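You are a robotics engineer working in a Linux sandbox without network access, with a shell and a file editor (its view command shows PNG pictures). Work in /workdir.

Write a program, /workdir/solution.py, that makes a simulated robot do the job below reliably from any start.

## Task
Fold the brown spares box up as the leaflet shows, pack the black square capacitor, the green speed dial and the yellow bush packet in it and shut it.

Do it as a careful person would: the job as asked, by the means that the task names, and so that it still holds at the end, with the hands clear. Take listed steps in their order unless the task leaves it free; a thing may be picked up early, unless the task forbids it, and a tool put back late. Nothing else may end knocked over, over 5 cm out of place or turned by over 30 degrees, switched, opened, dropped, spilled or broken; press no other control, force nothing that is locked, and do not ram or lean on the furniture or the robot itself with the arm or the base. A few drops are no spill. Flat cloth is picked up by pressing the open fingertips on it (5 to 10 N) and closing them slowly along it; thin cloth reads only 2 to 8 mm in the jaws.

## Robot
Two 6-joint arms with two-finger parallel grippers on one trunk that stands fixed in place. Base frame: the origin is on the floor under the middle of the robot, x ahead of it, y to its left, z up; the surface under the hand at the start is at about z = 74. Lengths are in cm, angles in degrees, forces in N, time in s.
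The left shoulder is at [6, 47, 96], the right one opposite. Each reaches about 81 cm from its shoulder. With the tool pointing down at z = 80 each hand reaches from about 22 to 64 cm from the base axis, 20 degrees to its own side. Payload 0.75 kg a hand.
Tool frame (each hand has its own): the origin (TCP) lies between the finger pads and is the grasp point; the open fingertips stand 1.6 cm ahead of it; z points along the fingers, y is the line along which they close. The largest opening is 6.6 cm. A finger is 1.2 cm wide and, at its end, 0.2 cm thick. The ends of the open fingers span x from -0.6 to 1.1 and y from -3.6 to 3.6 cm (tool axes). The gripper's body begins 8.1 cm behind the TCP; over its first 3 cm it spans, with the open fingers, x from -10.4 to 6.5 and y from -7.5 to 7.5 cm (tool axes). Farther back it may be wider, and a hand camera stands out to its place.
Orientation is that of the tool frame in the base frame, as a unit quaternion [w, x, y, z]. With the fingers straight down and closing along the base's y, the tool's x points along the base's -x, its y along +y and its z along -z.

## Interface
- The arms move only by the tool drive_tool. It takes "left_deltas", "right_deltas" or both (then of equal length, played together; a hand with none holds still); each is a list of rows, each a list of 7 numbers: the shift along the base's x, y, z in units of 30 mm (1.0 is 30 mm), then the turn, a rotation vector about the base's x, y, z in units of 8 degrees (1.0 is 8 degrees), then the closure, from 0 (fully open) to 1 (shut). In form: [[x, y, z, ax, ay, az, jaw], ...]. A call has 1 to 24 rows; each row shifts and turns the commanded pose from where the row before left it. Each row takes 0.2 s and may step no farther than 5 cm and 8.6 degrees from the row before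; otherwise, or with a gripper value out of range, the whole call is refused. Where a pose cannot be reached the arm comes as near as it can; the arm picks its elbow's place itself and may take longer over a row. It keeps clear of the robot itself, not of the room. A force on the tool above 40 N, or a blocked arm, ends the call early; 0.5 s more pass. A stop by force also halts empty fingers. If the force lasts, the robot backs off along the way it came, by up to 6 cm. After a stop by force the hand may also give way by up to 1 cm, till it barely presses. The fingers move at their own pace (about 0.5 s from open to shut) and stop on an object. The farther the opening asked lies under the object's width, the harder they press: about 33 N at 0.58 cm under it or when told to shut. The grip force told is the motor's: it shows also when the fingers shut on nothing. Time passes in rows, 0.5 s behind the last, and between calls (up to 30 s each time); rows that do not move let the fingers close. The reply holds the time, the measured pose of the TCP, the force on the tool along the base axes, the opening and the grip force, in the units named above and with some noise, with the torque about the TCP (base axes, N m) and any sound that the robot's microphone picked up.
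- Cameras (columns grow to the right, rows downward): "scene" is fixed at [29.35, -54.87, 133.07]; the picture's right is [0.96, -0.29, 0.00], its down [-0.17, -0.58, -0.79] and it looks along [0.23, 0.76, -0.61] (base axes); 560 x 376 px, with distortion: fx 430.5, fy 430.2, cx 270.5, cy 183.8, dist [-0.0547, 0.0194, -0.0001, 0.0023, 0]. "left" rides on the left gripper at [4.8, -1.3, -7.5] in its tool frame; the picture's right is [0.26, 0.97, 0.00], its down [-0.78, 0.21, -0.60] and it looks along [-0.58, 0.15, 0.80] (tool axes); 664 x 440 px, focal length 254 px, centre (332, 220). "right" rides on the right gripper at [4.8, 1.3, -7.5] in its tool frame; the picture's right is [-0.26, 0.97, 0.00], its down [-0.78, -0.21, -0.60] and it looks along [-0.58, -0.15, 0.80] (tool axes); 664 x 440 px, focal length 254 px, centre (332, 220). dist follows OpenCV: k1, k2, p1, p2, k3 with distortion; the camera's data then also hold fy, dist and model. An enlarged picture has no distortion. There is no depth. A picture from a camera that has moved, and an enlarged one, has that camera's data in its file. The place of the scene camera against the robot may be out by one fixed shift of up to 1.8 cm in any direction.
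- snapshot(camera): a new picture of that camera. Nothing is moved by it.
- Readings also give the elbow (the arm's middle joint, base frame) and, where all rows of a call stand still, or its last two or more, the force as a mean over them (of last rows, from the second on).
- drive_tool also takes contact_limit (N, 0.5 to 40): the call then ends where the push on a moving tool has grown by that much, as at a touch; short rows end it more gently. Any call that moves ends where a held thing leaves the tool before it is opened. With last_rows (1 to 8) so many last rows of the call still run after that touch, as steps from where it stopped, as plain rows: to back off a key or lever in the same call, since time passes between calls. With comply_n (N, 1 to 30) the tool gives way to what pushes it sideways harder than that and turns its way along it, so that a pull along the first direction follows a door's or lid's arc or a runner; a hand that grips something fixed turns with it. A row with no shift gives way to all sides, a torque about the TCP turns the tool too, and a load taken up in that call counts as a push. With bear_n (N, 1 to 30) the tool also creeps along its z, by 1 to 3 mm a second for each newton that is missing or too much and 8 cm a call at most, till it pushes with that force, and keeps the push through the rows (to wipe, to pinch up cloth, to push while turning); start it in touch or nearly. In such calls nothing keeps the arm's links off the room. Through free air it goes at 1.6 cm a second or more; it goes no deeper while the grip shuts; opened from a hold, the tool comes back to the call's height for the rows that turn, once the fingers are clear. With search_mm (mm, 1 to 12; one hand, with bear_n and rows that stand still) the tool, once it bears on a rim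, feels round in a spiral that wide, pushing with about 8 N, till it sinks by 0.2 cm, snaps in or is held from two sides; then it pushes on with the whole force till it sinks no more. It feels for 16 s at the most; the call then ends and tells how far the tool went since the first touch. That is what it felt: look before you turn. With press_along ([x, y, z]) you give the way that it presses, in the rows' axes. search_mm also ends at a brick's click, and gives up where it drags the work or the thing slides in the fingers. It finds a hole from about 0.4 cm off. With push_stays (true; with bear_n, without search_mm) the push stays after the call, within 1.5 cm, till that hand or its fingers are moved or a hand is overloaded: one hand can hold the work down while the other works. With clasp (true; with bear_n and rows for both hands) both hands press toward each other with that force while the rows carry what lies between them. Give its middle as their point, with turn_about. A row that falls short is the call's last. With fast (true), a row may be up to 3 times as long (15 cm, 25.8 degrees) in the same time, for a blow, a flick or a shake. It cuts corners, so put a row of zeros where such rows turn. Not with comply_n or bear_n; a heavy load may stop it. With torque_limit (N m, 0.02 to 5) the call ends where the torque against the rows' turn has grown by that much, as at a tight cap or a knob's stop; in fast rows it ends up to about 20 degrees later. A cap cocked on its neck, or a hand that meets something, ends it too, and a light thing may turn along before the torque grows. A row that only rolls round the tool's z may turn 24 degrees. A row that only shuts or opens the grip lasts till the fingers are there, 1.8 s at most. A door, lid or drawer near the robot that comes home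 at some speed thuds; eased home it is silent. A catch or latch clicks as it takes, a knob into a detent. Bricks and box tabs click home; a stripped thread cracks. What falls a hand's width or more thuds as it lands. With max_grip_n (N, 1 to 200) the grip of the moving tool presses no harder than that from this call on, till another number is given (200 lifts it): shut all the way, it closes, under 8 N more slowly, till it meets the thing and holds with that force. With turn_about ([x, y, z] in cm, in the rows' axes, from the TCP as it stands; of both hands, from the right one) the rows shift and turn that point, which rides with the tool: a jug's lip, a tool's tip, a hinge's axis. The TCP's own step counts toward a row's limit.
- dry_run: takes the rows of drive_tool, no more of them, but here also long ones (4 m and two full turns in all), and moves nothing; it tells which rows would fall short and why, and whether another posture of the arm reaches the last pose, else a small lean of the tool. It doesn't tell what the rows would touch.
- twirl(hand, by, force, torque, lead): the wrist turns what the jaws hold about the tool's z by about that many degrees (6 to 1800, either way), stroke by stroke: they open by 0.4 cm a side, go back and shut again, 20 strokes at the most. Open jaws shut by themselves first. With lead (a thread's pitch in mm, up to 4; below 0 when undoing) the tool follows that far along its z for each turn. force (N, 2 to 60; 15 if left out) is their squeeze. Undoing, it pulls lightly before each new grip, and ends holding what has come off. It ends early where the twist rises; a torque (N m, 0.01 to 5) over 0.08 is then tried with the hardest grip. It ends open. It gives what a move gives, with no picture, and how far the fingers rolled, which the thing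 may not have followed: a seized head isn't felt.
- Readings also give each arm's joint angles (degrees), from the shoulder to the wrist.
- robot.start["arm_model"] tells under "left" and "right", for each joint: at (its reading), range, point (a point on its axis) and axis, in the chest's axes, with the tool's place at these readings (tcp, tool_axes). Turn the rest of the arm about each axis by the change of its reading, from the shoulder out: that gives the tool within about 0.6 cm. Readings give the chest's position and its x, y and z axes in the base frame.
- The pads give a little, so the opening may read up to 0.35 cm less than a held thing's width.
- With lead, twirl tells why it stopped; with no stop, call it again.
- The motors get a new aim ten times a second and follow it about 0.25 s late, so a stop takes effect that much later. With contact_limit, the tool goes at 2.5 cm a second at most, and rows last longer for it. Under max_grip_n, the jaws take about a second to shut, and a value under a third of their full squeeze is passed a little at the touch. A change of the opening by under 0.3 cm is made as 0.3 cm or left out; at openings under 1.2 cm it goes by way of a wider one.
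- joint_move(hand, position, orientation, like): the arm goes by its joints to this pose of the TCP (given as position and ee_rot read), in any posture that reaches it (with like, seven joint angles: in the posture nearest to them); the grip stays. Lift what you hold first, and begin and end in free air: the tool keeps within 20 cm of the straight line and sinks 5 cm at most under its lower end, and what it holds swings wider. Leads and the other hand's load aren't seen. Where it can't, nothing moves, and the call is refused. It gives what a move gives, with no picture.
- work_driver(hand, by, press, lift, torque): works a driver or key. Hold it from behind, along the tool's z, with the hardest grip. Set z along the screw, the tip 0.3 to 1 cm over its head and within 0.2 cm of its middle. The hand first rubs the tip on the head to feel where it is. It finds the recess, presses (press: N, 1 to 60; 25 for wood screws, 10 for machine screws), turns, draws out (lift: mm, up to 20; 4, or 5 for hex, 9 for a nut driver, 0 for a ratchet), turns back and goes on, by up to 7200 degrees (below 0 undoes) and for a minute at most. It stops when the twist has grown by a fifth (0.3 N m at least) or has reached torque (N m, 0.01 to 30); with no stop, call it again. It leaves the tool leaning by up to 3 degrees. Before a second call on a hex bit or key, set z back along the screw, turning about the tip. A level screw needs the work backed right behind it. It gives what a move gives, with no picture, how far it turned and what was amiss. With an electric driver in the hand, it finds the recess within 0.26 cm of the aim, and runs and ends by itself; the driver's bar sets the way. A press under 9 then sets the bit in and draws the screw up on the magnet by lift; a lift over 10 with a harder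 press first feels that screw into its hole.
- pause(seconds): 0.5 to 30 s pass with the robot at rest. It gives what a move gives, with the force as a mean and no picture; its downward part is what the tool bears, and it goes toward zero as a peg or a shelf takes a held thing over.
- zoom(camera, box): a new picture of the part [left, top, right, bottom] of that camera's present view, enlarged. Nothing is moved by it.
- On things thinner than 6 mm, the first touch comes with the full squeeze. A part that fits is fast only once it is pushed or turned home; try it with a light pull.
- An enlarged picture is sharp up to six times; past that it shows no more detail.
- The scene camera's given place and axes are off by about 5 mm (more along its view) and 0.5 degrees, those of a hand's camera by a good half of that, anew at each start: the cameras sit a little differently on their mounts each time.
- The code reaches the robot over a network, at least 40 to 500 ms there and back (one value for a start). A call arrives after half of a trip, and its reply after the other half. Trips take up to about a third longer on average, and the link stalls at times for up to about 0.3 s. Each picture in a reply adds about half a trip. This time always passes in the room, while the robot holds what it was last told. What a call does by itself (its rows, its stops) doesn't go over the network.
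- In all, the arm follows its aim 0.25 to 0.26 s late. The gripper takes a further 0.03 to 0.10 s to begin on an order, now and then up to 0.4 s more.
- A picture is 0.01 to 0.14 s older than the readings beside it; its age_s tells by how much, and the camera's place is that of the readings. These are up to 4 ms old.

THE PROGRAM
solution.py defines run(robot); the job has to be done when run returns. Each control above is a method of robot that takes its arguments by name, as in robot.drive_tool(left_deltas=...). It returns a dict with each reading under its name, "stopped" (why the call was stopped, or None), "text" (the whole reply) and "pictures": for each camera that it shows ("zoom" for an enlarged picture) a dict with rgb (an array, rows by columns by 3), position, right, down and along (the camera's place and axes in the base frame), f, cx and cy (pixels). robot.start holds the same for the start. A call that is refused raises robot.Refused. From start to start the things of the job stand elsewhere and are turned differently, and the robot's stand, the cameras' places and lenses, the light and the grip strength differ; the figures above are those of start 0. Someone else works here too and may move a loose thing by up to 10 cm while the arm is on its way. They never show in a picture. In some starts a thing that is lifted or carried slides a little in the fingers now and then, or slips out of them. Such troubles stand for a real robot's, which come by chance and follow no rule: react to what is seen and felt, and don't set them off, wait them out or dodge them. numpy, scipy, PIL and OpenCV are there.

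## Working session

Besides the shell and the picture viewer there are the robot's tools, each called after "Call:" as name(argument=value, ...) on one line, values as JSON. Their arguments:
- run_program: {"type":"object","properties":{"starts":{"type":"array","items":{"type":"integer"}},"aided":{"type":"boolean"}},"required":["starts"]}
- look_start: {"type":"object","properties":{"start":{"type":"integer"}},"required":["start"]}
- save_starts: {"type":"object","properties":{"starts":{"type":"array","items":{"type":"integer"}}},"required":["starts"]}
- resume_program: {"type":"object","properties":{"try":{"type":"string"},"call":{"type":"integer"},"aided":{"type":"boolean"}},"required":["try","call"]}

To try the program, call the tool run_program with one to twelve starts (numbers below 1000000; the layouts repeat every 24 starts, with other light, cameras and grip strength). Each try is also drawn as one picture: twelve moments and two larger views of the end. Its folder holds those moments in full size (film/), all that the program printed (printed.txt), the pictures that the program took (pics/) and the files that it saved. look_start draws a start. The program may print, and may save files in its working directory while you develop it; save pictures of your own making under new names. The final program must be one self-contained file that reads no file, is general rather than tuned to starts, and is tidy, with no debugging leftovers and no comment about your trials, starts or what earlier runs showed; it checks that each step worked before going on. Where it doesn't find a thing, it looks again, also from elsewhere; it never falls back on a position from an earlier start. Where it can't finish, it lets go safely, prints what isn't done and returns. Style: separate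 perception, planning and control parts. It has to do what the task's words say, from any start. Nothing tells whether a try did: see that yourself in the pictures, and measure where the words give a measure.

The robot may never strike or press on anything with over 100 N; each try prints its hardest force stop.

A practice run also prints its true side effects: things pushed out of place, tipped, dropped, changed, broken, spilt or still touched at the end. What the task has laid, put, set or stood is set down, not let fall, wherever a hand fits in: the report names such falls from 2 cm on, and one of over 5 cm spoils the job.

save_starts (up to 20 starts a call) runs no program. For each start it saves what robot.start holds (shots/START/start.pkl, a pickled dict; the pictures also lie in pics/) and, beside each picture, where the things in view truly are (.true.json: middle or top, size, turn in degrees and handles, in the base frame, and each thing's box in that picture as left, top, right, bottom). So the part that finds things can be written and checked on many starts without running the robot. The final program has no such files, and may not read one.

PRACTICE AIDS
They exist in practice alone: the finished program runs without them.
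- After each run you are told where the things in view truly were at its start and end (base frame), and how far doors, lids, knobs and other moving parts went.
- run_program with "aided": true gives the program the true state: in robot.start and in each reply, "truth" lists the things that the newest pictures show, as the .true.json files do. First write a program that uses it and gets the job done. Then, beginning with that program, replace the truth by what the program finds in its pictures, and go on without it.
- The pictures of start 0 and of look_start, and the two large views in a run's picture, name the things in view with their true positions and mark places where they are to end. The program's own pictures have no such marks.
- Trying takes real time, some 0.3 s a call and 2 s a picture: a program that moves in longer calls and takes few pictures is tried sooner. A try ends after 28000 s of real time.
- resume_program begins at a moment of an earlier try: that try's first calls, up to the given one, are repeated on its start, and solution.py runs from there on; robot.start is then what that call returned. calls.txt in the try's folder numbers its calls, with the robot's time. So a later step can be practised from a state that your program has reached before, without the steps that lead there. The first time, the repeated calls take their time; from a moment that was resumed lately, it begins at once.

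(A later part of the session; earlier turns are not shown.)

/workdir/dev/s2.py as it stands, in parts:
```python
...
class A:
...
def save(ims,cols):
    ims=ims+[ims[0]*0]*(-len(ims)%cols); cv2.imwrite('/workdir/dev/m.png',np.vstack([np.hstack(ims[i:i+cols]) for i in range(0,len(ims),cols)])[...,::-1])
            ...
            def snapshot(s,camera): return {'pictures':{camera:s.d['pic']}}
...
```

View /workdir/dev/m.png

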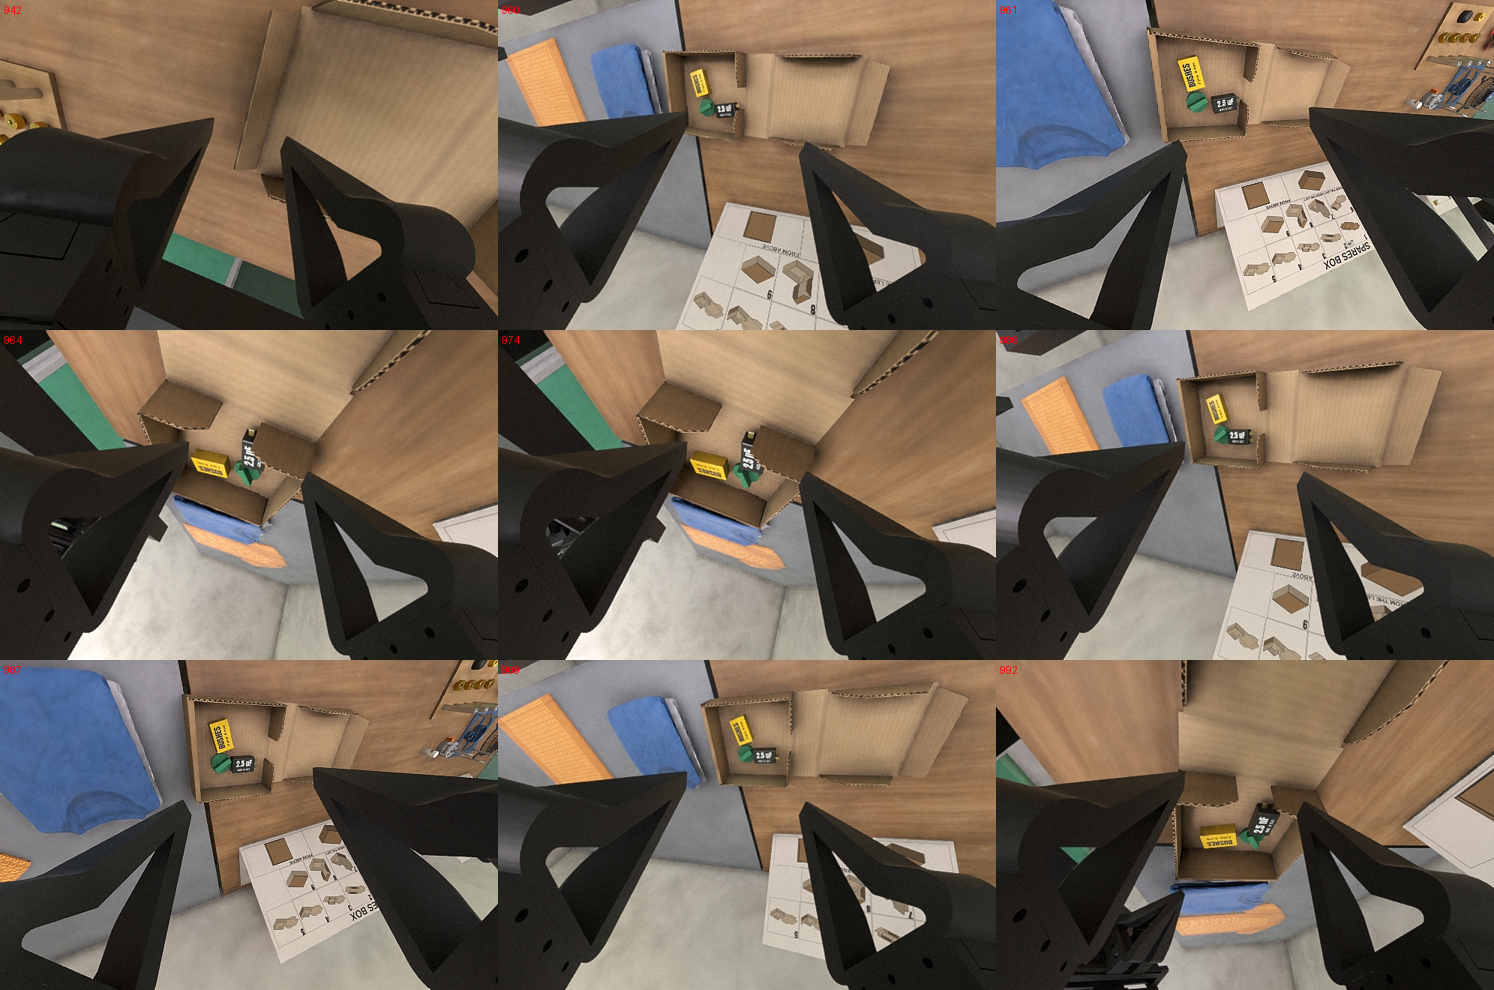

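```bash
cd /workdir; cat dev/ctl.py; cat dev/stub
```

```text
import re
from dataclasses import dataclass, replace
from geom import *

# ---------------------------------------------------------------- control

JOINT_PLAY = vec(0.15, 0.6, 0.4, 0.12, 0.2, 0.12)      # degrees by which friction holds each joint back
JOINT_STIFFNESS = vec(70, 265, 280, 25, 100, 20)       # N m per radian


class Arm:
    """One soft arm. Its command leads the pose aimed at by the joints' play and by the push that is wanted."""

    def __init__(self, side, reply):
        self.side = side
        self.finger = 0
        self.error = np.zeros(6)       # by how many degrees each joint is truly beyond its reading
        self.read(reply)
        self.width = min(OPEN, self.opening)
        self.restart()

    def read(self, reply):
        side = self.side
        w, x, y, z = reply[side + '_ee_rot']
        position, axes = vec(*reply[side + '_position']), Rotation.from_quat([x, y, z, w]).as_matrix()
        self.force = vec(*reply[side + '_wrist_force'])
        self.opening = reply[side + '_width']
        q = np.delete(vec(*reply[side + '_joint angles']), 2)
        weights = vec(1, 1, 1, 5, 5, 5)
        for _ in range(2):
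            p, R = forward(side, q)
            J = jacobian(side, q) * weights[:, None]
            rest = np.r_[position - p, rotvec(axes @ R.T)] * weights
            q = q + np.degrees(np.linalg.solve(J.T @ J + 0.5 * np.eye(6), J.T @ rest))
        self.joints = q + self.error

    def correct(self, change):
        """Takes in that the joints are this much farther from their readings."""
        self.error, self.joints = self.error + change, self.joints + change
        self.aim, self.command = self.aim + change, self.command + change

    @property
    def axes(self):
        return forward(self.side, self.joints)[1]

    @property
    def offset(self):
        return fingertip(self.finger, self.width)

    @property
    def tip(self):
        p, R = forward(self.side, self.joints)
        return p + R @ self.offset

    @property
    def target(self):
        p, R = forward(self.side, self.aim)
        return p + R @ self.offset

    def restart(self):
        """After a stop the robot's command is the measured pose."""
        self.aim, self.command = self.joints.copy(), self.joints.copy()
        self.lead, self.travel, self.push = np.zeros(6), np.zeros(6), ZERO

    def resync(self):
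        """In free air the command is the measured pose plus the play of each joint's last way."""
        lead = np.clip(self.command - self.joints, -JOINT_PLAY, JOINT_PLAY)
        self.lead = np.where(np.abs(self.travel) > 0.6, np.sign(self.travel) * JOINT_PLAY, lead)
        self.aim, self.command, self.push = self.joints.copy(), self.joints + self.lead, ZERO

    def row(self, shift=ZERO, spin=ZERO):
        return [*map(float, shift / 3), *map(float, spin / 8), float(np.clip(1 - self.width / OPEN, 0, 1))]

    def rows_to_joints(self, q):
        change = q - self.aim
        self.lead = np.clip(self.lead + 25 * change, -JOINT_PLAY, JOINT_PLAY)
        self.travel = np.where(self.travel * change > 0, self.travel + change, change)
        torque = jacobian(self.side, q, self.offset)[:3].T @ self.push / 100
        p0, R0 = forward(self.side, self.command - self.error)
        self.aim, self.command = q, q + self.lead + np.degrees(torque / JOINT_STIFFNESS)
        p1, R1 = forward(self.side, self.command - self.error)
        shift, spin = p1 - p0, np.degrees(rotvec(R1 @ R0.T))
        count = int(max(1, np.ceil(np.linalg.norm(shift) / 4.9), np.ceil(np.linalg.norm(spin) / 8.5)))
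        return [self.row(shift / count, spin / count)] * count

    def rows_along(self, steps, pace=1.0):
        """Rows that take the working tip through these steps in straight lines, at most pace cm a row."""
        rows, before = [], dict(vars(self))
        self.travel = np.zeros(6)
        for step in steps:
            p0, R0, width0, push0 = self.target, forward(self.side, self.aim)[1], self.width, self.push
            p1 = p0 if step.point is None else step.point
            spin = ZERO if step.axes is None else rotvec(step.axes @ R0.T)
            width1 = width0 if step.width is None else step.width
            push1 = push0 if step.push is None else step.push
            count = int(max(step.rows, np.ceil(np.linalg.norm(p1 - p0) / pace), np.ceil(np.linalg.norm(spin) / 0.12)))
            for share in np.arange(1, count + 1) / count:
                self.width, self.push = width0 + (width1 - width0) * share, push0 + (push1 - push0) * share
                axes = rotation(spin * share) @ R0
                q = inverse(self.side, p0 + (p1 - p0) * share - axes @ self.offset, axes)
                if q is None or np.abs(q - self.aim).max() > 60:
                    vars(self).update(before)
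                    raise Trouble(f'the {self.side} hand cannot reach {np.round(p1, 1)}')
                rows += self.rows_to_joints(q)
        return rows

    def rows_relaxing(self, leaving):
        """Rows that take the strain off a tip in contact, but for that along the way by which it will leave."""
        lag, axes = self.tip - self.target, forward(self.side, self.aim)[1]
        q = inverse(self.side, self.tip - leaving * (lag @ leaving) - axes @ self.offset, axes)
        self.aim, self.push = self.aim if q is None else q, ZERO
        return self.rows_to_joints(self.aim) + [self.row()]

    def rows_swinging(self, goal, count):
        """Rows that go by the joints, so that no wrist joint runs into its stop."""
        start = self.aim
        self.travel, self.push = np.zeros(6), ZERO
        return [row for share in np.arange(1, count + 1) / count for row in self.rows_to_joints(start + (goal - start) * share)]

    def swing_length(self, goal):
        poses = [forward(self.side, q) for q in np.linspace(self.aim, goal, 9)]
        return int(8 * max(max(np.linalg.norm(b[0] - a[0]) / 4.0, np.linalg.norm(rotvec(b[1] @ a[1].T)) / 0.135)
                           for a, b in zip(poses, poses[1:]))) + 2


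class Hands:
    """Drives the two arms."""

    def __init__(self, robot):
        self.robot = robot
        self.reply = robot.start
        self.clicks = 0
        self.arms = {side: Arm(side, robot.start) for side in SHOULDER}

    def note(self, reply):
        self.reply = reply
        self.clicks += sum(line.count('click') for line in reply['text'].splitlines() if 'heard' in line)
        for arm in self.arms.values():
            arm.read(reply)

    def wait(self, seconds):
        if seconds:
            self.note(self.robot.pause(seconds=seconds))

    def play(self, rows, **options):
        """Plays the rows of one or both arms."""
        count = max(map(len, rows.values()))
        rows = {arm: own + [arm.row()] * (count - len(own)) for arm, own in rows.items()}
        for first in range(0, count, 24):
            deltas = {arm.side + '_deltas': own[first:first + 24] for arm, own in rows.items()}
            try:
                self.note(self.robot.drive_tool(**deltas, **options))
                stopped = self.reply['stopped']
                if any(float(cm) > 1.5 or float(degrees) > 8 for cm, degrees in
                       re.findall(r'short by ([\d.]+) cm and ([\d.]+) degrees', self.reply['text'])):
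                    stopped = 'an arm fell short of its goal'
            except self.robot.Refused as refusal:
                stopped = str(refusal)
            if stopped:
                for arm in rows:
                    arm.restart()
                if 'held thing' in stopped:
                    return
                raise Trouble(stopped)

    def move(self, arm, *steps, pace=2.5, **options):
        self.play({arm: arm.rows_along(steps, pace)}, **options)

    def follow(self, paths, pace):
        """Takes each arm through its steps one by one, and makes up for the height by which friction leaves the tip off."""
        bias = dict.fromkeys(paths, 0.0)
        for steps in zip(*paths.values()):
            self.play({arm: arm.rows_along([replace(step, point=step.point + UP * bias[arm])], pace) for arm, step in zip(paths, steps)})
            for arm, step in zip(paths, steps):
                bias[arm] = np.clip(bias[arm] + 0.8 * (step.point[2] - arm.tip[2]), -1.5, 1.5)

    def settle(self, points, tolerance=0.35):
        """In free air: goes on toward each arm's point till the readings say that it is there."""
        for _ in range(3):
            self.play({arm: arm.rows_along([Step(point, push=ZERO)], 2.5) for arm, point in points.items()})
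            for arm in points:
                arm.resync()
            points = {arm: point for arm, point in points.items() if np.linalg.norm(arm.tip - point) > tolerance}
            if not points:
                break

    def swing(self, goals):
        """In free air: takes the arms by their joints to these angles, in step with each other."""
        count = max(arm.swing_length(q) for arm, q in goals.items())
        self.play({arm: arm.rows_swinging(q, count) for arm, q in goals.items()})
        for arm in goals:
            arm.resync()

    def bear(self, steps, newtons, along=-UP, **options):
        """Goes through each arm's steps while the robot itself keeps the tools pressing."""
        self.play({arm: arm.rows_along(own) for arm, own in steps.items()},
                  bear_n=float(newtons), press_along=list(map(float, along)), **options)

    def land(self, arms, newtons=3):
        """Lets the fingertips sink from just above a surface till they rest there."""
        sinking = arms
        for count in range(5):
            before = {arm: arm.tip[2] for arm in sinking}
            self.bear({arm: [Step(rows=5)] for arm in sinking}, newtons)
            sinking = [arm for arm in sinking if not count or before[arm] - arm.tip[2] > 0.1]
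            if not sinking:
                break
        for arm in arms:
            arm.aim, arm.command = arm.joints.copy(), arm.joints + arm.lead

    def load(self, arms, newtons):
        """Builds up a downward push by stages, since how much of it arrives depends on the posture."""
        for _ in range(3):
            steps = {arm: Step(push=arm.push - UP * 0.4 * (newtons - arm.force[2]), rows=2) for arm in arms if arm.force[2] < newtons - 4}
            if steps:
                self.play({arm: arm.rows_along([step]) for arm, step in steps.items()})

    def press(self, arm, newtons, brace=ZERO):
        """Presses down with a tip that has landed, and keeps pressing."""
        self.load([arm], newtons)
        self.bear({arm: [Step(push=arm.push + brace, rows=6)]}, newtons, push_stays=True)

    def back_off(self, shifts):
        """Leaves contacts in which the robot has shifted the command, and finds the command again."""
        starts = {arm: arm.tip for arm in shifts}
        for _ in range(3):
            before = {arm: arm.joints for arm in shifts}
            self.play({arm: arm.rows_relaxing(unit(shift)) + arm.rows_along([Step(arm.target + shift)], 1.5)
                       for arm, shift in shifts.items()})
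            for arm in shifts:
                arm.travel, arm.command = arm.joints - before[arm], arm.joints + arm.lead
                arm.resync()
            shifts = {arm: shift for arm, shift in shifts.items() if (arm.tip - starts[arm]) @ shift < 0.4 * shift @ shift}
            if not shifts:
                break

    def withdraw(self, arm, shift):
        """Shifts the command as it is, also from a pose that the arm was forced into."""
        count = int(np.linalg.norm(shift)) + 1
        self.play({arm: [arm.row(shift / count)] * count})
        arm.restart()
#!/bin/sh
printf "import sys; sys.path.insert(0,'/workdir/dev')\nfrom dbg import *\ndef run(robot):\n    DJob(robot).go()\n" > /workdir/solution.py
```

```bash
cd /workdir; cat > solution.py <<'E'
def run(robot):
    s=robot.start
    print(s['text'][:1500])
    r=robot.snapshot(camera='scene')
    for t in r.get('truth',[]):
        if 'box' in str(t.get('name')): print(t)
    robot.zoom(camera='scene',box=[60,60,380,290])
    robot.snapshot(camera='left'); robot.snapshot(camera='right')
E
sed -n 1,200p dev/dbg.py
```

```text
import builtins,pickle,glob,os,time as _time
import job,see,ctl,plan
from job import *
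np.set_printoptions(precision=1,suppress=True,linewidth=200)
NAME={'left side':'near side','right side':'far side','left front ear':'near front ear','right front ear':'far front ear','left back ear':'near back ear','right back ear':'far back ear','front wall':'front','wall top':'top','inner wall':'inner','back wall':'back','lid':'lid','lid flap':'flap','left lid wing':'near wing','right lid wing':'far wing'}
short=lambda k:''.join(w[0] for w in k.split()) if ' ' in k else k
_files={}
def log(*a,f='log.txt'):
    for n in {f,'more.txt'}:
        if n not in _files: _files[n]=open(n,'w')
        _files[n].write(' '.join(map(str,a))+'\n'); _files[n].flush()
def more(*a): log(*a,f='more.txt')
def desc(st):
    z=st.axes[:,2]; return f"{st.side[0]} tilt{np.degrees(np.arccos(-z[2])):.0f} az{np.degrees(np.arctan2(z[1],z[0])):.0f} x{st.axes[:,0].round(1)} f{st.finger} e{st.ease:.1f}"
class Spy:
    def __init__(s,robot):
        s.robot=robot; s.start=robot.start; s.Refused=robot.Refused; s.T={}; s.calls=0; s.time=robot.start['time']; s.shots=[]; s.take(robot.start)
    def take(s,r):
        s.live={t['name']:t for t in r.get('truth',[])}; s.T.update(s.live); s.time=r.get('time',s.time)
    def __getattr__(s,name):
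        def call(**k):
            s.calls+=1; r=getattr(s.robot,name)(**k); s.take(r); return r
        return call
    def box(s):
        b=s.T['brown spares box']; box=Box(*b['centre'][:2],b['yaw'],{NAME[n[17:]]:t['now'] for n,t in s.T.items() if n[17:] in NAME}); box.tilt=b['tilt']; return box
class DEyes(Eyes):
    fits=[]
    def take(s,side):
        v=super().take(side); a=s.arms[side]
        v.pack=dict(side=side,png=cv2.imencode('.png',v.rgb)[1],eye=v.eye,axes=v.axes,f=v.focal,c=v.middle,joints=a.joints,opening=a.opening,hue=v.card_hue,call=s.robot.calls)
        return v
    def track(s,views,box,unsure,*a):
        s.last=(views,box,unsure); s.fit=super().track(views,box,unsure,*a); s.fits.append((s.fit,s.last)); return s.fit
    def confirm(s,views,box,unsure):
        s.last=(views,box,unsure); s.fit=super().confirm(views,box,unsure); return s.fit
class DHands(Hands):
    def note(s,r):
        super().note(r); j=s.job; b=j.box
        ex=[l[:160] for l in r['text'].split('\n') if not l.startswith(('left_','right_','time','chest','truth','stops so','left j','right j'))]
        if ex: log('TXT',r['time'],ex,f='log.txt' if r['stopped'] and 'held thing' not in r['stopped'] or 'heard' in str(ex) else 'more.txt')
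    def play(s,rows,**o):
        try: super().play(rows,**o)
        finally:
            b=s.job.box
            more(' ',s.robot.calls,s.robot.time,*[f"{a.side[0]}{b.local(a.tip).round(1)} F{(b.axes.T@a.force).round(0)} w{a.opening:.1f}".replace('. ',' ').replace('  ',' ') for a in rows],f"b{o['bear_n']:.0f}" if 'bear_n' in o else '',s.job.changes())
class DJob(Job):
    assist=False
    def __init__(s,robot):
        JOB[:]=[s]; s.spy=robot=Spy(robot); job.Hands,job.Eyes=DHands,DEyes; super().__init__(robot); s.hands.job=s; s.step=0; s.seen={}; s.told={}; s.aided=bool(robot.T)
        builtins.print=lambda *a,**k:log('PRINT',s.spy.time,*a)
        off=lambda f:abs(float(os.path.basename(f)[:-4])-robot.start['time'])
        if robot.start['time']>1: log('start',robot.start['time'],robot.start['left_position'])
        for f in sorted([f for f in sorted(glob.glob("/workdir/runs/*/ck/*.pkl"))[::-1] if off(f)<0.7],key=lambda f:round(off(f),1)):
            c=pickle.load(open(f,'rb'))
            if np.allclose(c['at'],robot.start['left_position'],atol=0.08):
                for side,v in c['arms'].items(): vars(s.arms[side]).update(v)
                vars(s.eyes).update(c['eyes']); vars(s).update(c['job']); s.hands.clicks=c['clicks']; robot.T=c['T']|robot.T; robot.calls=c['calls']; log('resumed',f[14:],'step',s.step); s.resumed=True; break
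    def checkpoint(s):
        s.hands.wait(0.5); os.makedirs('ck',exist_ok=True)
        pickle.dump(dict(at=s.hands.reply['left_position'],arms={k:dict(vars(a)) for k,a in s.arms.items()},eyes={k:v for k,v in vars(s.eyes).items() if k not in('robot','arms','last','fit')},
            job={k:v for k,v in vars(s).items() if k not in('spy','hands','arms','eyes','seen','told','aided','assist','views')},clicks=s.hands.clicks,T=s.spy.T,calls=s.spy.calls),open(f"ck/{s.spy.time:.1f}.pkl",'wb'))
    def changes(s):
        if not s.aided: return ''
        b=s.spy.box(); now={short(k):f'{v:.0f}'.replace('-0','0') for k,v in b.angles.items()}|{'box':f'({b.origin[0]:.1f},{b.origin[1]:.1f},{b.yaw:.0f})','tilt':str(b.tilt)}|{i.colour:'(%.1f,%.1f,%.1f)t%s'%(*b.local(vec(*t['centre'])),t['tilt']) for i in ITEMS for t in [s.spy.T.get(i.name)] if t and 10<=s.step<=12}
        o=' '.join(f'{k}={v}' for k,v in now.items() if s.seen.get(k,'0')!=v); s.seen=now; return o
    def report(s,kind):
        views,prior,full=s.eyes.last; unsure=full if kind=='glance' else full[0]; fit=s.eyes.fit; e=fit.box
        if s.aided and kind=='look': s.spy.snapshot(camera='scene')
        t=s.spy.box() if s.aided else e
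        if not hasattr(s,'offset'): s.offset=e.origin-t.origin; log('offset',s.offset[:2],*[a.error for a in s.arms.values()])
        t=t.shifted(s.offset)
        os.makedirs('views',exist_ok=True); pickle.dump(dict(kind=kind,views=[v.pack for v in views],prior=prior,unsure=full,truth=t if s.aided else None,est=e,live=list(s.spy.live),T=s.spy.T),open(f'views/{s.spy.calls:04d}.pkl','wb'))
        d=np.r_[e.origin[:2]-t.origin[:2],e.yaw-t.yaw]; o=[]; miss=np.linalg.norm(d[:2])>1.2 or abs(d[2])>4
        for k,v in t.angles.items():
            err=e.angles[k]-v
            if abs(v-s.told.get(k,0))>2.5 or abs(err)>4 or k in unsure: o.append(f'{short(k)}={v:.0f}'+(f'({err:+.0f})' if abs(err)>=2.5 else '')); s.told[k]=v
            miss|=abs(err)>10 and not(s.step==17 and (kind=='glance' and k not in unsure or 'wing' in k))
        if kind=='look': s.checkpoint()
        log(kind[0].upper(),f'{s.spy.time:.0f}s c{s.spy.calls} q{fit.quality:.2f}/{fit.shown:.0f} ({t.origin[0]:.1f},{t.origin[1]:.1f},{t.yaw:.0f})'+(f'{d.round(1)}' if abs(d[:2]).max()>0.45 or abs(d[2])>1.5 else ''),*o,'MISS'*bool(miss),f='log.txt' if kind=='look' or unsure or miss else 'more.txt')
        if miss and s.assist:
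            s.box=Box(*(t if np.linalg.norm(d[:2])>1.2 or abs(d[2])>4 else e).origin[:2],t.yaw,{k:v if abs(e.angles[k]-v)>6 else e.angles[k] for k,v in t.angles.items()})
            if kind=='look': s.checkpoint(); log('  fixed c%d'%s.spy.calls)
    def look(s,*a):
        s.eyes.fits.clear()
        try: super().look(*a)
        finally:
            if s.eyes.fits: s.eyes.fit,s.eyes.last=max(s.eyes.fits,key=lambda f:f[0].quality); s.report('look')
    def glance(s,*a):
        try: super().glance(*a)
        finally: s.report('glance')
    def travel(s,*st):
        more('travel',*map(desc,st)); super().travel(*st)
    def go(s,last=99):
        try:
            if s.__dict__.pop('resumed',0) and 10<=s.step<=12: s.look()
            for s.step in range(s.step,min(last+1,18)):
                more('STEP',s.step); s.ensure(s.tasks()[s.step-1]) if s.step else s.find_box()
            log('END',s.spy.time)
        except Trouble as t: log('FAIL step',s.step,s.spy.time,t)
_find=job.find_item
def find(views,item,box,middle,reach):
    e=_find(views,item,box,middle,reach); j=JOB[0]; t=j.spy.T.get(item.name); o=None
    if e is not None:
        o=str(e.place[:2])
        if t: o+=str(np.r_[e.place[:2]-t['centre'][:2]-j.offset[:2]+(turn(UP,t['yaw'])@X*0.4*(item.colour=='black'))[:2],(e.yaw-t['yaw']+90)%180-90])
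    if len(views)==1:
        os.makedirs('close',exist_ok=True); pickle.dump(dict(views=[views[0].pack],est=box,item=item,T=j.spy.T,offset=j.offset),open(f'close/{j.spy.calls:04d}.pkl','wb'))
    log('  item',item.colour,o,f='log.txt' if len(views)==1 else 'more.txt'); return e
job.find_item=find; JOB=[]
for n in ('drag','fold','fold_ear','nudge','pull','roll','carry','pack','lift_lid','shut','press_lid'):
    if hasattr(Skills,n):
        def f(s,*a,n=n): log('>',n,*[getattr(x,'name',x) for x in a if type(x)!=tuple]); return getattr(Skills,n)(s,*a)
        setattr(DJob,n,f)
```

Call:
resume_program(try="090_start124", call=885, aided=true)

```text
start 124: the program ran to its end; ended at 1385 s after 4 calls; force stops 0; side effects: parcel flap is still touched; parcel left side is still touched; picture: runs/091_start124/film.png
truly, at the start (base frame, cm): brown spares box middle [42.4, 11.0, 74.1], turned 8.0 degrees; black square capacitor middle [62.6, 13.4, 74.9], turned 89.0 degrees; brown spares box inside top [42.4, 11.2, 74.3], turned 8.0 degrees; green speed dial middle [60.2, 21.8, 74.9], turned 168.0 degrees; yellow bush packet middle [60.8, -5.4, 74.9], turned 103.0 degrees; brown spares box left front ear middle [33.3, -1.1, 74.1], turned to -0.0 degrees (shut 90.0, open 0.0); brown spares box inner wall middle [44.8, -5.6, 74.1], turned to -0.0 degrees (shut 90.0, open 0.0); brown spares box wall top middle [44.4, -2.7, 74.1], turned to -0.0 degrees (shut 90.0, open 0.0); brown spares box front wall middle [44.0, 0.3, 74.1], turned to -0.0 degrees (shut 90.0, open 0.0); brown spares box lid middle [39.5, 31.9, 74.1], turned to 0.0 degrees (shut 90.0, open 0.0); brown spares box left side middle [31.7, 9.5, 74.1], turned to -0.0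 degrees (shut 90.0, open 0.0); brown spares box left lid wing middle [29.8, 30.9, 74.1], turned to 0.0 degrees (shut 90.0, open 0.0); brown spares box lid flap middle [38.1, 41.7, 74.1], turned to 0.0 degrees (shut 90.0, open 0.0); brown spares box back wall middle [40.9, 21.7, 74.1], turned to -0.0 degrees (shut 90.0, open 0.0); brown spares box right lid wing middle [49.1, 33.6, 74.1], turned to 0.0 degrees (shut 90.0, open 0.0); brown spares box left back ear middle [30.2, 20.2, 74.1], turned to 0.0 degrees (shut 90.0, open 0.0)
truly, at the end (base frame, cm): brown spares box middle [40.1, -7.8, 74.1], turned -5.0 degrees; green speed dial middle [42.7, -9.5, 75.3], turned 116.0 degrees; yellow bush packet middle [37.5, -9.9, 75.2], turned -167.0 degrees; brown spares box lid flap middle [42.8, 22.8, 75.1], turned to 26.8 degrees (shut 90.0, open 0.0); brown spares box left side middle [32.1, -7.1, 76.8], turned to 91.5 degrees (shut 90.0, open 0.0); brown spares box wall top middle [39.5, -15.7, 79.5], turned to 80.6 degrees (shut 90.0, open 0.0); brown spares box left back ear middle [35.7, 0.5, 76.7], turned to 88.6 degrees (shut 90.0, open 0.0); brown spares box inner wall middle [39.5, -15.3, 76.9], turned to 98.5 degrees (shut 90.0, open 0.0); brown spares box front wall middle [39.4, -16.0, 76.8], turned to 89.6 degrees (shut 90.0, open 0.0); brown spares box lid middle [42.0, 13.2, 74.2], turned to -0.9 degrees (shut 90.0, open 0.0); brown spares box left lid wing middle [34.5, 14.2, 76.2], turned to 95.1 degrees (shut 90.0, open 0.0); brown spares box right lid wing middle [49.5, 12.9, 76.2], turned to 95.7 degrees (shut 90.0, open 0.0); brown spares box right front ear middle [44.7, -16.1, 76.8], turned to 89.6 degrees (shut 90.0, open 0.0); brown spares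 box back wall middle [41.1, 2.9, 74.2], turned to 0.7 degrees (shut 90.0, open 0.0); brown spares box right back ear middle [46.1, -0.5, 76.8], turned to 90.7 degrees (shut 90.0, open 0.0); brown spares box right side middle [48.3, -8.6, 76.8], turned to 89.2 degrees (shut 90.0, open 0.0)
truly, parts that move: brown spares box left front ear turns from 90 (shut) to 0 (open) degrees: -0 at the start, -60.4 to 152.8 on the way, 89.6 at the end; brown spares box inner wall turns from 90 (shut) to 0 (open) degrees: -0 at the start, -0 to 138.7 on the way, 98.5 at the end; brown spares box wall top turns from 90 (shut) to 0 (open) degrees: -0 at the start, -2.5 to 81.1 on the way, 80.6 at the end; brown spares box front wall turns from 90 (shut) to 0 (open) degrees: -0 at the start, -0 to 90.6 on the way, 89.6 at the end; brown spares box lid turns from 90 (shut) to 0 (open) degrees: 0 at the start, -0.9 to 0.2 on the way, -0.9 at the end; brown spares box left side turns from 90 (shut) to 0 (open) degrees: -0 at the start, -0 to 155.3 on the way, 91.5 at the end; brown spares box left lid wing turns from 90 (shut) to 0 (open) degrees: 0 at the start, 0 to 172 on the way, 95.1 at the end; brown spares box lid flap turns from 90 (shut) to 0 (open) degrees: 0 at the start, 0 to 141.4 on the way, 26.8 at the end
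top': [40.2, -7.7, 74.3], 'size': [13.6, 12.6], 'yaw': -5.0}
{'name': 'brown spares box lid flap', 'centre': [42.8, 22.8, 75.1], 'handles': [[43.0, 24.1, 75.8]], 'moves': 'turns', 'axis': [1.0, -0.09, 0.0], 'pivot': [42.7, 20.8, 74.1], 'now': 26.8, 'shut_open': [90.0, 0.0]}
{'name': 'brown spares box left side', 'centre': [32.1, -7.1, 76.8], 'moves': 'turns', 'axis': [0.09, 1.0, 0.0], 'pivot': [32.0, -7.1, 74.1], 'now': 91.5, 'shut_open': [90.0, 0.0]}
{'name': 'brown spares box left front ear', 'centre': [34.3, -15.2, 76.7], 'handles': [[36.6, -15.4, 75.6]], 'moves': 'turns', 'axis': [0.03, 0.0, 1.0], 'pivot': [31.4, -14.9, 76.9], 'now': 89.6, 'shut_open': [90.0, 0.0]}
{'name': 'brown spares box wall top', 'centre': [39.5, -15.7, 79.5], 'moves': 'turns', 'axis': [-1.0, 0.09, 0.0], 'pivot': [39.4, -16.0, 79.5], 'now': 80.6, 'shut_open': [90.0, 0.0]}
{'name': 'brown spares box left back ear', 'centre': [35.7, 0.5, 76.7], 'handles': [[37.9, 0.3, 75.6]], 'moves': 'turns', 'axis': [-0.03, 0.0, -1.0], 'pivot': [32.8, 0.7, 76.9], 'now': 88.6, 'shut_open': [90.0, 0.0]}
{'name': 'brown spares box inner wall', 'centre': [39.5, -15.3, 76.9], 'handles': [[39.5, -15.2, 75.1]], 'moves': 'turns', 'axis': [-1.0, 0.09, 0.0], 'pivot': [39.5, -15.3, 79.6], 'now': 98.5, 'shut_open': [90.0, 0.0]}
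{'name': 'brown spares box front wall', 'centre': [39.4, -16.0, 76.8], 'moves': 'turns', 'axis': [-1.0, 0.09, 0.0], 'pivot': [39.4, -16.0, 74.2], 'now': 89.6, 'shut_open': [90.0, 0.0]}
{'name': 'brown spares box lid', 'centre': [42.0, 13.2, 74.2], 'moves': 'turns', 'axis': [1.0, -0.09, 0.0], 'pivot': [41.3, 5.6, 74.2], 'now': -0.9, 'shut_open': [90.0, 0.0]}
{'name': 'brown spares box left lid wing', 'centre': [34.5, 14.2, 76.2], 'handles': [[34.8, 15.4, 77.9]], 'moves': 'turns', 'axis': [0.09, 1.0, 0.0], 'pivot': [34.3, 13.9, 74.2], 'now': 95.1, 'shut_open': [90.0, 0.0]}
{'name': 'brown spares box right lid wing', 'centre': [49.5, 12.9, 76.2], 'handles': [[49.4, 14.2, 77.9]], 'moves': 'turns', 'axis': [-0.09, -1.0, 0.0], 'pivot': [49.7, 12.5, 74.2], 'now': 95.7, 'shut_open': [90.0, 0.0]}
{'name': 'brown spares box right front ear', 'centre': [44.7, -16.1, 76.8], 'handles': [[42.4, -15.9, 76.5]], 'moves': 'turns', 'axis': [-0.01, 0.0, -1.0], 'pivot': [47.6, -16.3, 76.9], 'now': 89.6, 'shut_open': [90.0, 0.0]}
{'name': 'brown spares box back wall', 'centre': [41.1, 2.9, 74.2], 'moves': 'turns', 'axis': [1.0, -0.09, 0.0], 'pivot': [40.9, 0.3, 74.1], 'now': 0.7, 'shut_open': [90.0, 0.0]}
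```

```bash
cd /workdir; head -30 runs/091_start124/printed.txt | cut -c1-400; ls runs/091_start124/pics; python - <<'E'
from PIL import Image
import glob
fs=sorted(glob.glob('/workdir/runs/091_start124/pics/*.png'))
fs=[f for f in fs if 'zoom' in f]+[f for f in fs if 'left' in f][-1:]
ims=[Image.open(f).convert('RGB') for f in fs]
m=Image.new('RGB',(sum(i.width for i in ims),max(i.height for i in ims)))
x=0
for i in ims: m.paste(i,(x,0)); x+=i.width
m.save('/workdir/dev/m.png')
E
```

```text
time: 1384.8
left_position: [42.45, 24.63, 77.37]
left_ee_rot: [-0.188, 0.978, 0.015, 0.085]
left_wrist_force: [1.6, 16.7, 15.1]
left_mean force: [1.05, 18.44, 14.27]
left_torque: [0.21, 0.05, 0.01]
left_width: 1.36
left_grasp_force: 29.1
left_joint angles: [41.8, 37.2, 0.0, 96.4, -27.0, 57.4, -119.4]
left_elbow: [23.01, 31.71, 116.3]
right_position: [32.67, -7.33, 80.3]
right_ee_rot: [0.459, -0.216, 0.854, 0.113]
right_wrist_force: [-3.7, -9.6, 18.5]
right_mean force: [-3.74, -9.82, 18.64]
right_still pressing with: 18
right_torque: [-0.04, 0.28, 0.16]
right_width: 0.0
right_grasp_force: 22.3
right_joint angles: [69.4, 31.9, 0.0, 122.1, -120.1, 39.5, 152.5]
right_elbow: [13.39, -27.39, 118.3]
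left joints allow a turn about the tool's z of: [50.0, -290.0]
chest position: [-0.02, 0.02, 95.99]
chest axes: [[1.0, 0.0, 0.0005], [0.0, 1.0, -0.0001], [-0.0005, 0.0001, 1.0]]
{'name': 'brown spares box', 'centre': [40.1, -7.8, 74.1], 'size': [16.3, 16.3, 0.3], 'yaw': -5.0, 'tilt': 0, 'foot_top_z': [74.0, 74.3]}
{'name': 'brown spares box inside', 'top': [40.2, -7.7, 74.3], 'size': [13.6, 12.6], 'yaw': -5.0}
{'name': 'brown spares box lid flap', 'centre': [42.8, 22.8, 75.1], 'handles': [[43.0, 24.1, 75.8]], 'moves': 'turns', 'axis': [1.0, -0.09, 0.0], 'pivot': [42.7, 20.8, 74.1], 'now': 26.8, 'shut_open': [90.0, 0.0]}
{'name': 'brown spares box left side', 'centre': [32.1, -7.1, 76.8], 'moves': 'turns', 'axis': [0.09, 1.0, 0.0], 'pivot': [32.0, -7.1, 74.1], 'now': 91.5, 'shut_open': [90.0, 0.0]}
{'name': 'brown spares box left front ear', 'centre': [34.3, -15.2, 76.7], 'handles': [[36.6, -15.4, 75.6]], 'moves': 'turns', 'axis': [0.03, 0.0, 1.0], 'pivot': [31.4, -14.9, 76.9], 'now': 89.6, 'shut_open': [90.0, 0.0]}
{'name': 'brown spares box wall top', 'centre': [39.5, -15.7, 79.5], 'moves': 'turns', 'axis': [-1.0, 0.09, 0.0], 'pivot': [39.4, -16.0, 79.5], 'now': 80.6, 'shut_open': [90.0, 0.0]}
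{'name': 'brown spares box left back ear', 'centre': [35.7, 0.5, 76.7], 'handles': [[37.9, 0.3, 75.6]], 'moves': 'turns', 'axis': [-0.03, 0.0, -1.0], 'pivot': [32.8, 0.7, 76.9], 'now': 88.6, 'shut_open': [90.0, 0.0]}
949_scene.json
949_scene.png
950_zoom.json
950_zoom.png
951_left.json
951_left.png
952_right.json
952_right.png
```

View /workdir/dev/m.png

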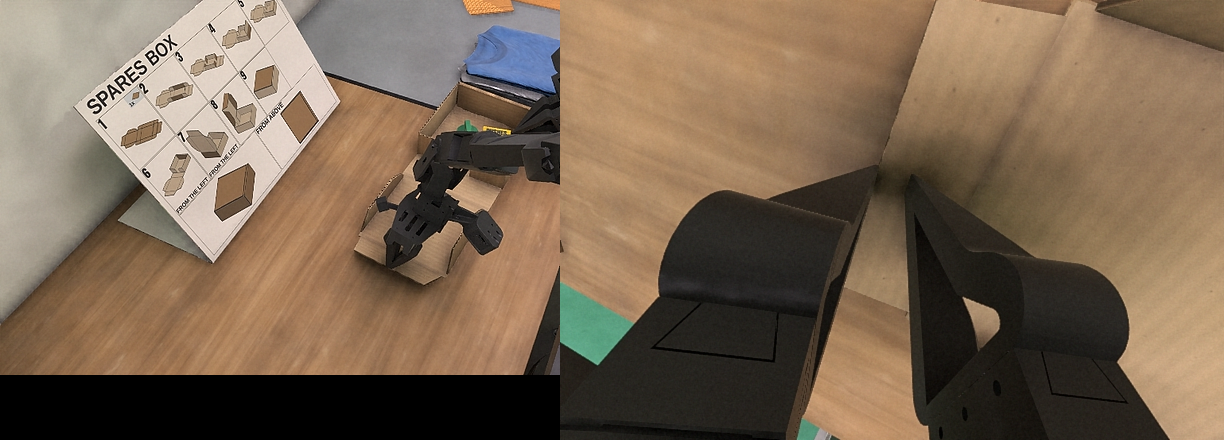

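```bash
cd /workdir; cat > solution.py <<'E'
def run(robot):
    s=robot.start
    print(s['left_position'],s['left_ee_rot'],s['left_wrist_force'],s['left_width'])
    r=robot.snapshot(camera='scene')
    for t in r.get('truth',[]):
        if 'flap' in str(t.get('name')): print(t)
    robot.snapshot(camera='left')
E
sed -n 1,60p dev/geom.py | head -120; grep -n "def rims" -A16 dev/geom.py
```

```text
from dataclasses import dataclass, replace
import numpy as np
from scipy.spatial.transform import Rotation


class Trouble(Exception):
    """A step could not be carried out."""


# ---------------------------------------------------------------- geometry

X, Y, UP = np.eye(3)
ZERO = np.zeros(3)
TABLE_Z = 74.0


def vec(*values):
    return np.array(values, float)


def unit(v):
    return np.asarray(v, float) / np.linalg.norm(v)


def rotation(rotvec):
    return Rotation.from_rotvec(rotvec).as_matrix()


def rotvec(matrix):
    return Rotation.from_matrix(matrix).as_rotvec()


def turn(axis, degrees):
    return rotation(unit(axis) * np.radians(degrees))


def _about_z(a):
    c, s = np.cos(a), np.sin(a)
    return np.array([[c, -s, 0], [s, c, 0], [0, 0, 1]])


def _about_y(a):
    c, s = np.cos(a), np.sin(a)
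    return np.array([[c, 0, s], [0, 1, 0], [-s, 0, c]])


def frame(z, y):
    """The axes whose z is given and whose y is as near as can be to the given one."""
    z = unit(z)
    y = unit(np.asarray(y, float) - z * (z @ y))
    return np.column_stack([np.cross(y, z), y, z])


def sind(degrees):
    return np.sin(np.radians(degrees))


def cosd(degrees):
    return np.cos(np.radians(degrees))

151:    def rims(self, without=()):
152-        """Points along the edges of all that stands up from the table."""
153-        points = [vec(0, 0, -50)[None]]
154-        for name, (R, t) in panel_poses(self.angles).items():
155-            corners = np.array([R @ vec(x, y, CARD / 2) + t for x, y in PANELS[name][3]])
156-            if name not in without and corners[:, 2].max() > 1.0:
157-                points += [np.linspace(a, b, int(np.linalg.norm(b - a)) + 2)
158-                           for a, b in zip(corners, np.roll(corners, -1, 0))]
159-        return np.vstack(points) @ self.axes.T + self.origin
160-
161-
162-@dataclass
163-class Item:
164-    """A thing to pack: a block to grip, perhaps on a round foot; the squeeze that it bears; and where it was seen."""
165-    name: str
166-    colour: str
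167-    size: tuple
```

Call:
resume_program(try="090_start124", call=881, aided=true)

```text
start 124: the program ran to its end; ended at 1363 s after 2 calls; force stops 0; side effects: parcel flap is still touched; parcel left side is still touched; picture: runs/092_start124/film.png
truly, at the start (base frame, cm): brown spares box middle [42.4, 11.0, 74.1], turned 8.0 degrees; black square capacitor middle [62.6, 13.4, 74.9], turned 89.0 degrees; brown spares box inside top [42.4, 11.2, 74.3], turned 8.0 degrees; green speed dial middle [60.2, 21.8, 74.9], turned 168.0 degrees; yellow bush packet middle [60.8, -5.4, 74.9], turned 103.0 degrees; brown spares box left front ear middle [33.3, -1.1, 74.1], turned to -0.0 degrees (shut 90.0, open 0.0); brown spares box inner wall middle [44.8, -5.6, 74.1], turned to -0.0 degrees (shut 90.0, open 0.0); brown spares box wall top middle [44.4, -2.7, 74.1], turned to -0.0 degrees (shut 90.0, open 0.0); brown spares box front wall middle [44.0, 0.3, 74.1], turned to -0.0 degrees (shut 90.0, open 0.0); brown spares box lid middle [39.5, 31.9, 74.1], turned to 0.0 degrees (shut 90.0, open 0.0); brown spares box left side middle [31.7, 9.5, 74.1], turned to -0.0 degrees (shut 90.0, open 0.0); brown spares box left lid wing middle [29.8, 30.9, 74.1], turned to 0.0 degrees (shut 90.0, open 0.0); brown spares box lid flap middle [38.1, 41.7, 74.1], turned to 0.0 degrees (shut 90.0, open 0.0); brown spares box back wall middle [40.9, 21.7, 74.1], turned to -0.0 degrees (shut 90.0, open 0.0); brown spares box right lid wing middle [49.1, 33.6, 74.1], turned to 0.0 degrees (shut 90.0, open 0.0); brown spares box left back ear middle [30.2, 20.2, 74.1], turned to 0.0 degrees (shut 90.0, open 0.0)
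truly, at the end (base frame, cm): brown spares box middle [41.0, -3.8, 74.1], turned -3.0 degrees; brown spares box lid flap middle [42.5, 26.1, 76.0], turned to 58.0 degrees (shut 90.0, open 0.0); brown spares box left side middle [32.9, -3.4, 76.8], turned to 91.5 degrees (shut 90.0, open 0.0); brown spares box left front ear middle [35.4, -11.4, 76.7], turned to 89.6 degrees (shut 90.0, open 0.0); brown spares box wall top middle [40.6, -11.7, 79.5], turned to 80.6 degrees (shut 90.0, open 0.0); brown spares box lid middle [42.1, 17.3, 74.1], turned to -0.1 degrees (shut 90.0, open 0.0); brown spares box inner wall middle [40.6, -11.3, 76.9], turned to 98.5 degrees (shut 90.0, open 0.0); brown spares box front wall middle [40.5, -12.0, 76.8], turned to 89.6 degrees (shut 90.0, open 0.0); brown spares box left lid wing middle [34.6, 18.0, 76.2], turned to 95.2 degrees (shut 90.0, open 0.0); brown spares box right lid wing middle [49.6, 17.2, 76.2], turned to 95.7 degrees (shut 90.0, open 0.0); brown spares box left back ear middle [36.2, 4.3, 76.7], turned to 89.1 degrees (shut 90.0, open 0.0); brown spares box right side middle [49.2, -4.2, 76.8], turned to 89.2 degrees (shut 90.0, open 0.0); brown spares box right back ear middle [46.6, 3.6, 76.8], turned to 91.4 degrees (shut 90.0, open 0.0); brown spares box back wall middle [41.5, 7.0, 74.2], turned to 0.0 degrees (shut 90.0, open 0.0); small folded grey t-shirt middle [40.3, -31.6, 75.0], turned -91.0 degrees; small folded blue t-shirt middle [40.0, -32.0, 77.1], turned -89.0 degrees
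truly, parts that move: brown spares box left front ear turns from 90 (shut) to 0 (open) degrees: -0 at the start, -60.4 to 152.8 on the way, 89.6 at the end; brown spares box inner wall turns from 90 (shut) to 0 (open) degrees: -0 at the start, -0 to 138.7 on the way, 98.5 at the end; brown spares box wall top turns from 90 (shut) to 0 (open) degrees: -0 at the start, -2.5 to 81.1 on the way, 80.6 at the end; brown spares box front wall turns from 90 (shut) to 0 (open) degrees: -0 at the start, -0 to 90.6 on the way, 89.6 at the end; brown spares box lid turns from 90 (shut) to 0 (open) degrees: 0 at the start, -0.1 to 0.2 on the way, -0.1 at the end; brown spares box left side turns from 90 (shut) to 0 (open) degrees: -0 at the start, -0 to 155.3 on the way, 91.5 at the end; brown spares box left lid wing turns from 90 (shut) to 0 (open) degrees: 0 at the start, 0 to 172 on the way, 95.2 at the end; brown spares box lid flap turns from 90 (shut) to 0 (open) degrees: 0 at the start, 0 to 141.4 on the way, 58 at the end
[41.86, 25.68, 78.85] [-0.164, 0.982, -0.009, 0.095] [-0.9, 4.3, 11.9] 4.17
{'name': 'brown spares box lid flap', 'centre': [42.5, 26.0, 76.0], 'handles': [[42.6, 26.8, 77.3]], 'moves': 'turns', 'axis': [1.0, -0.05, 0.0], 'pivot': [42.5, 24.9, 74.1], 'now': 58.6, 'shut_open': [90.0, 0.0]}
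```

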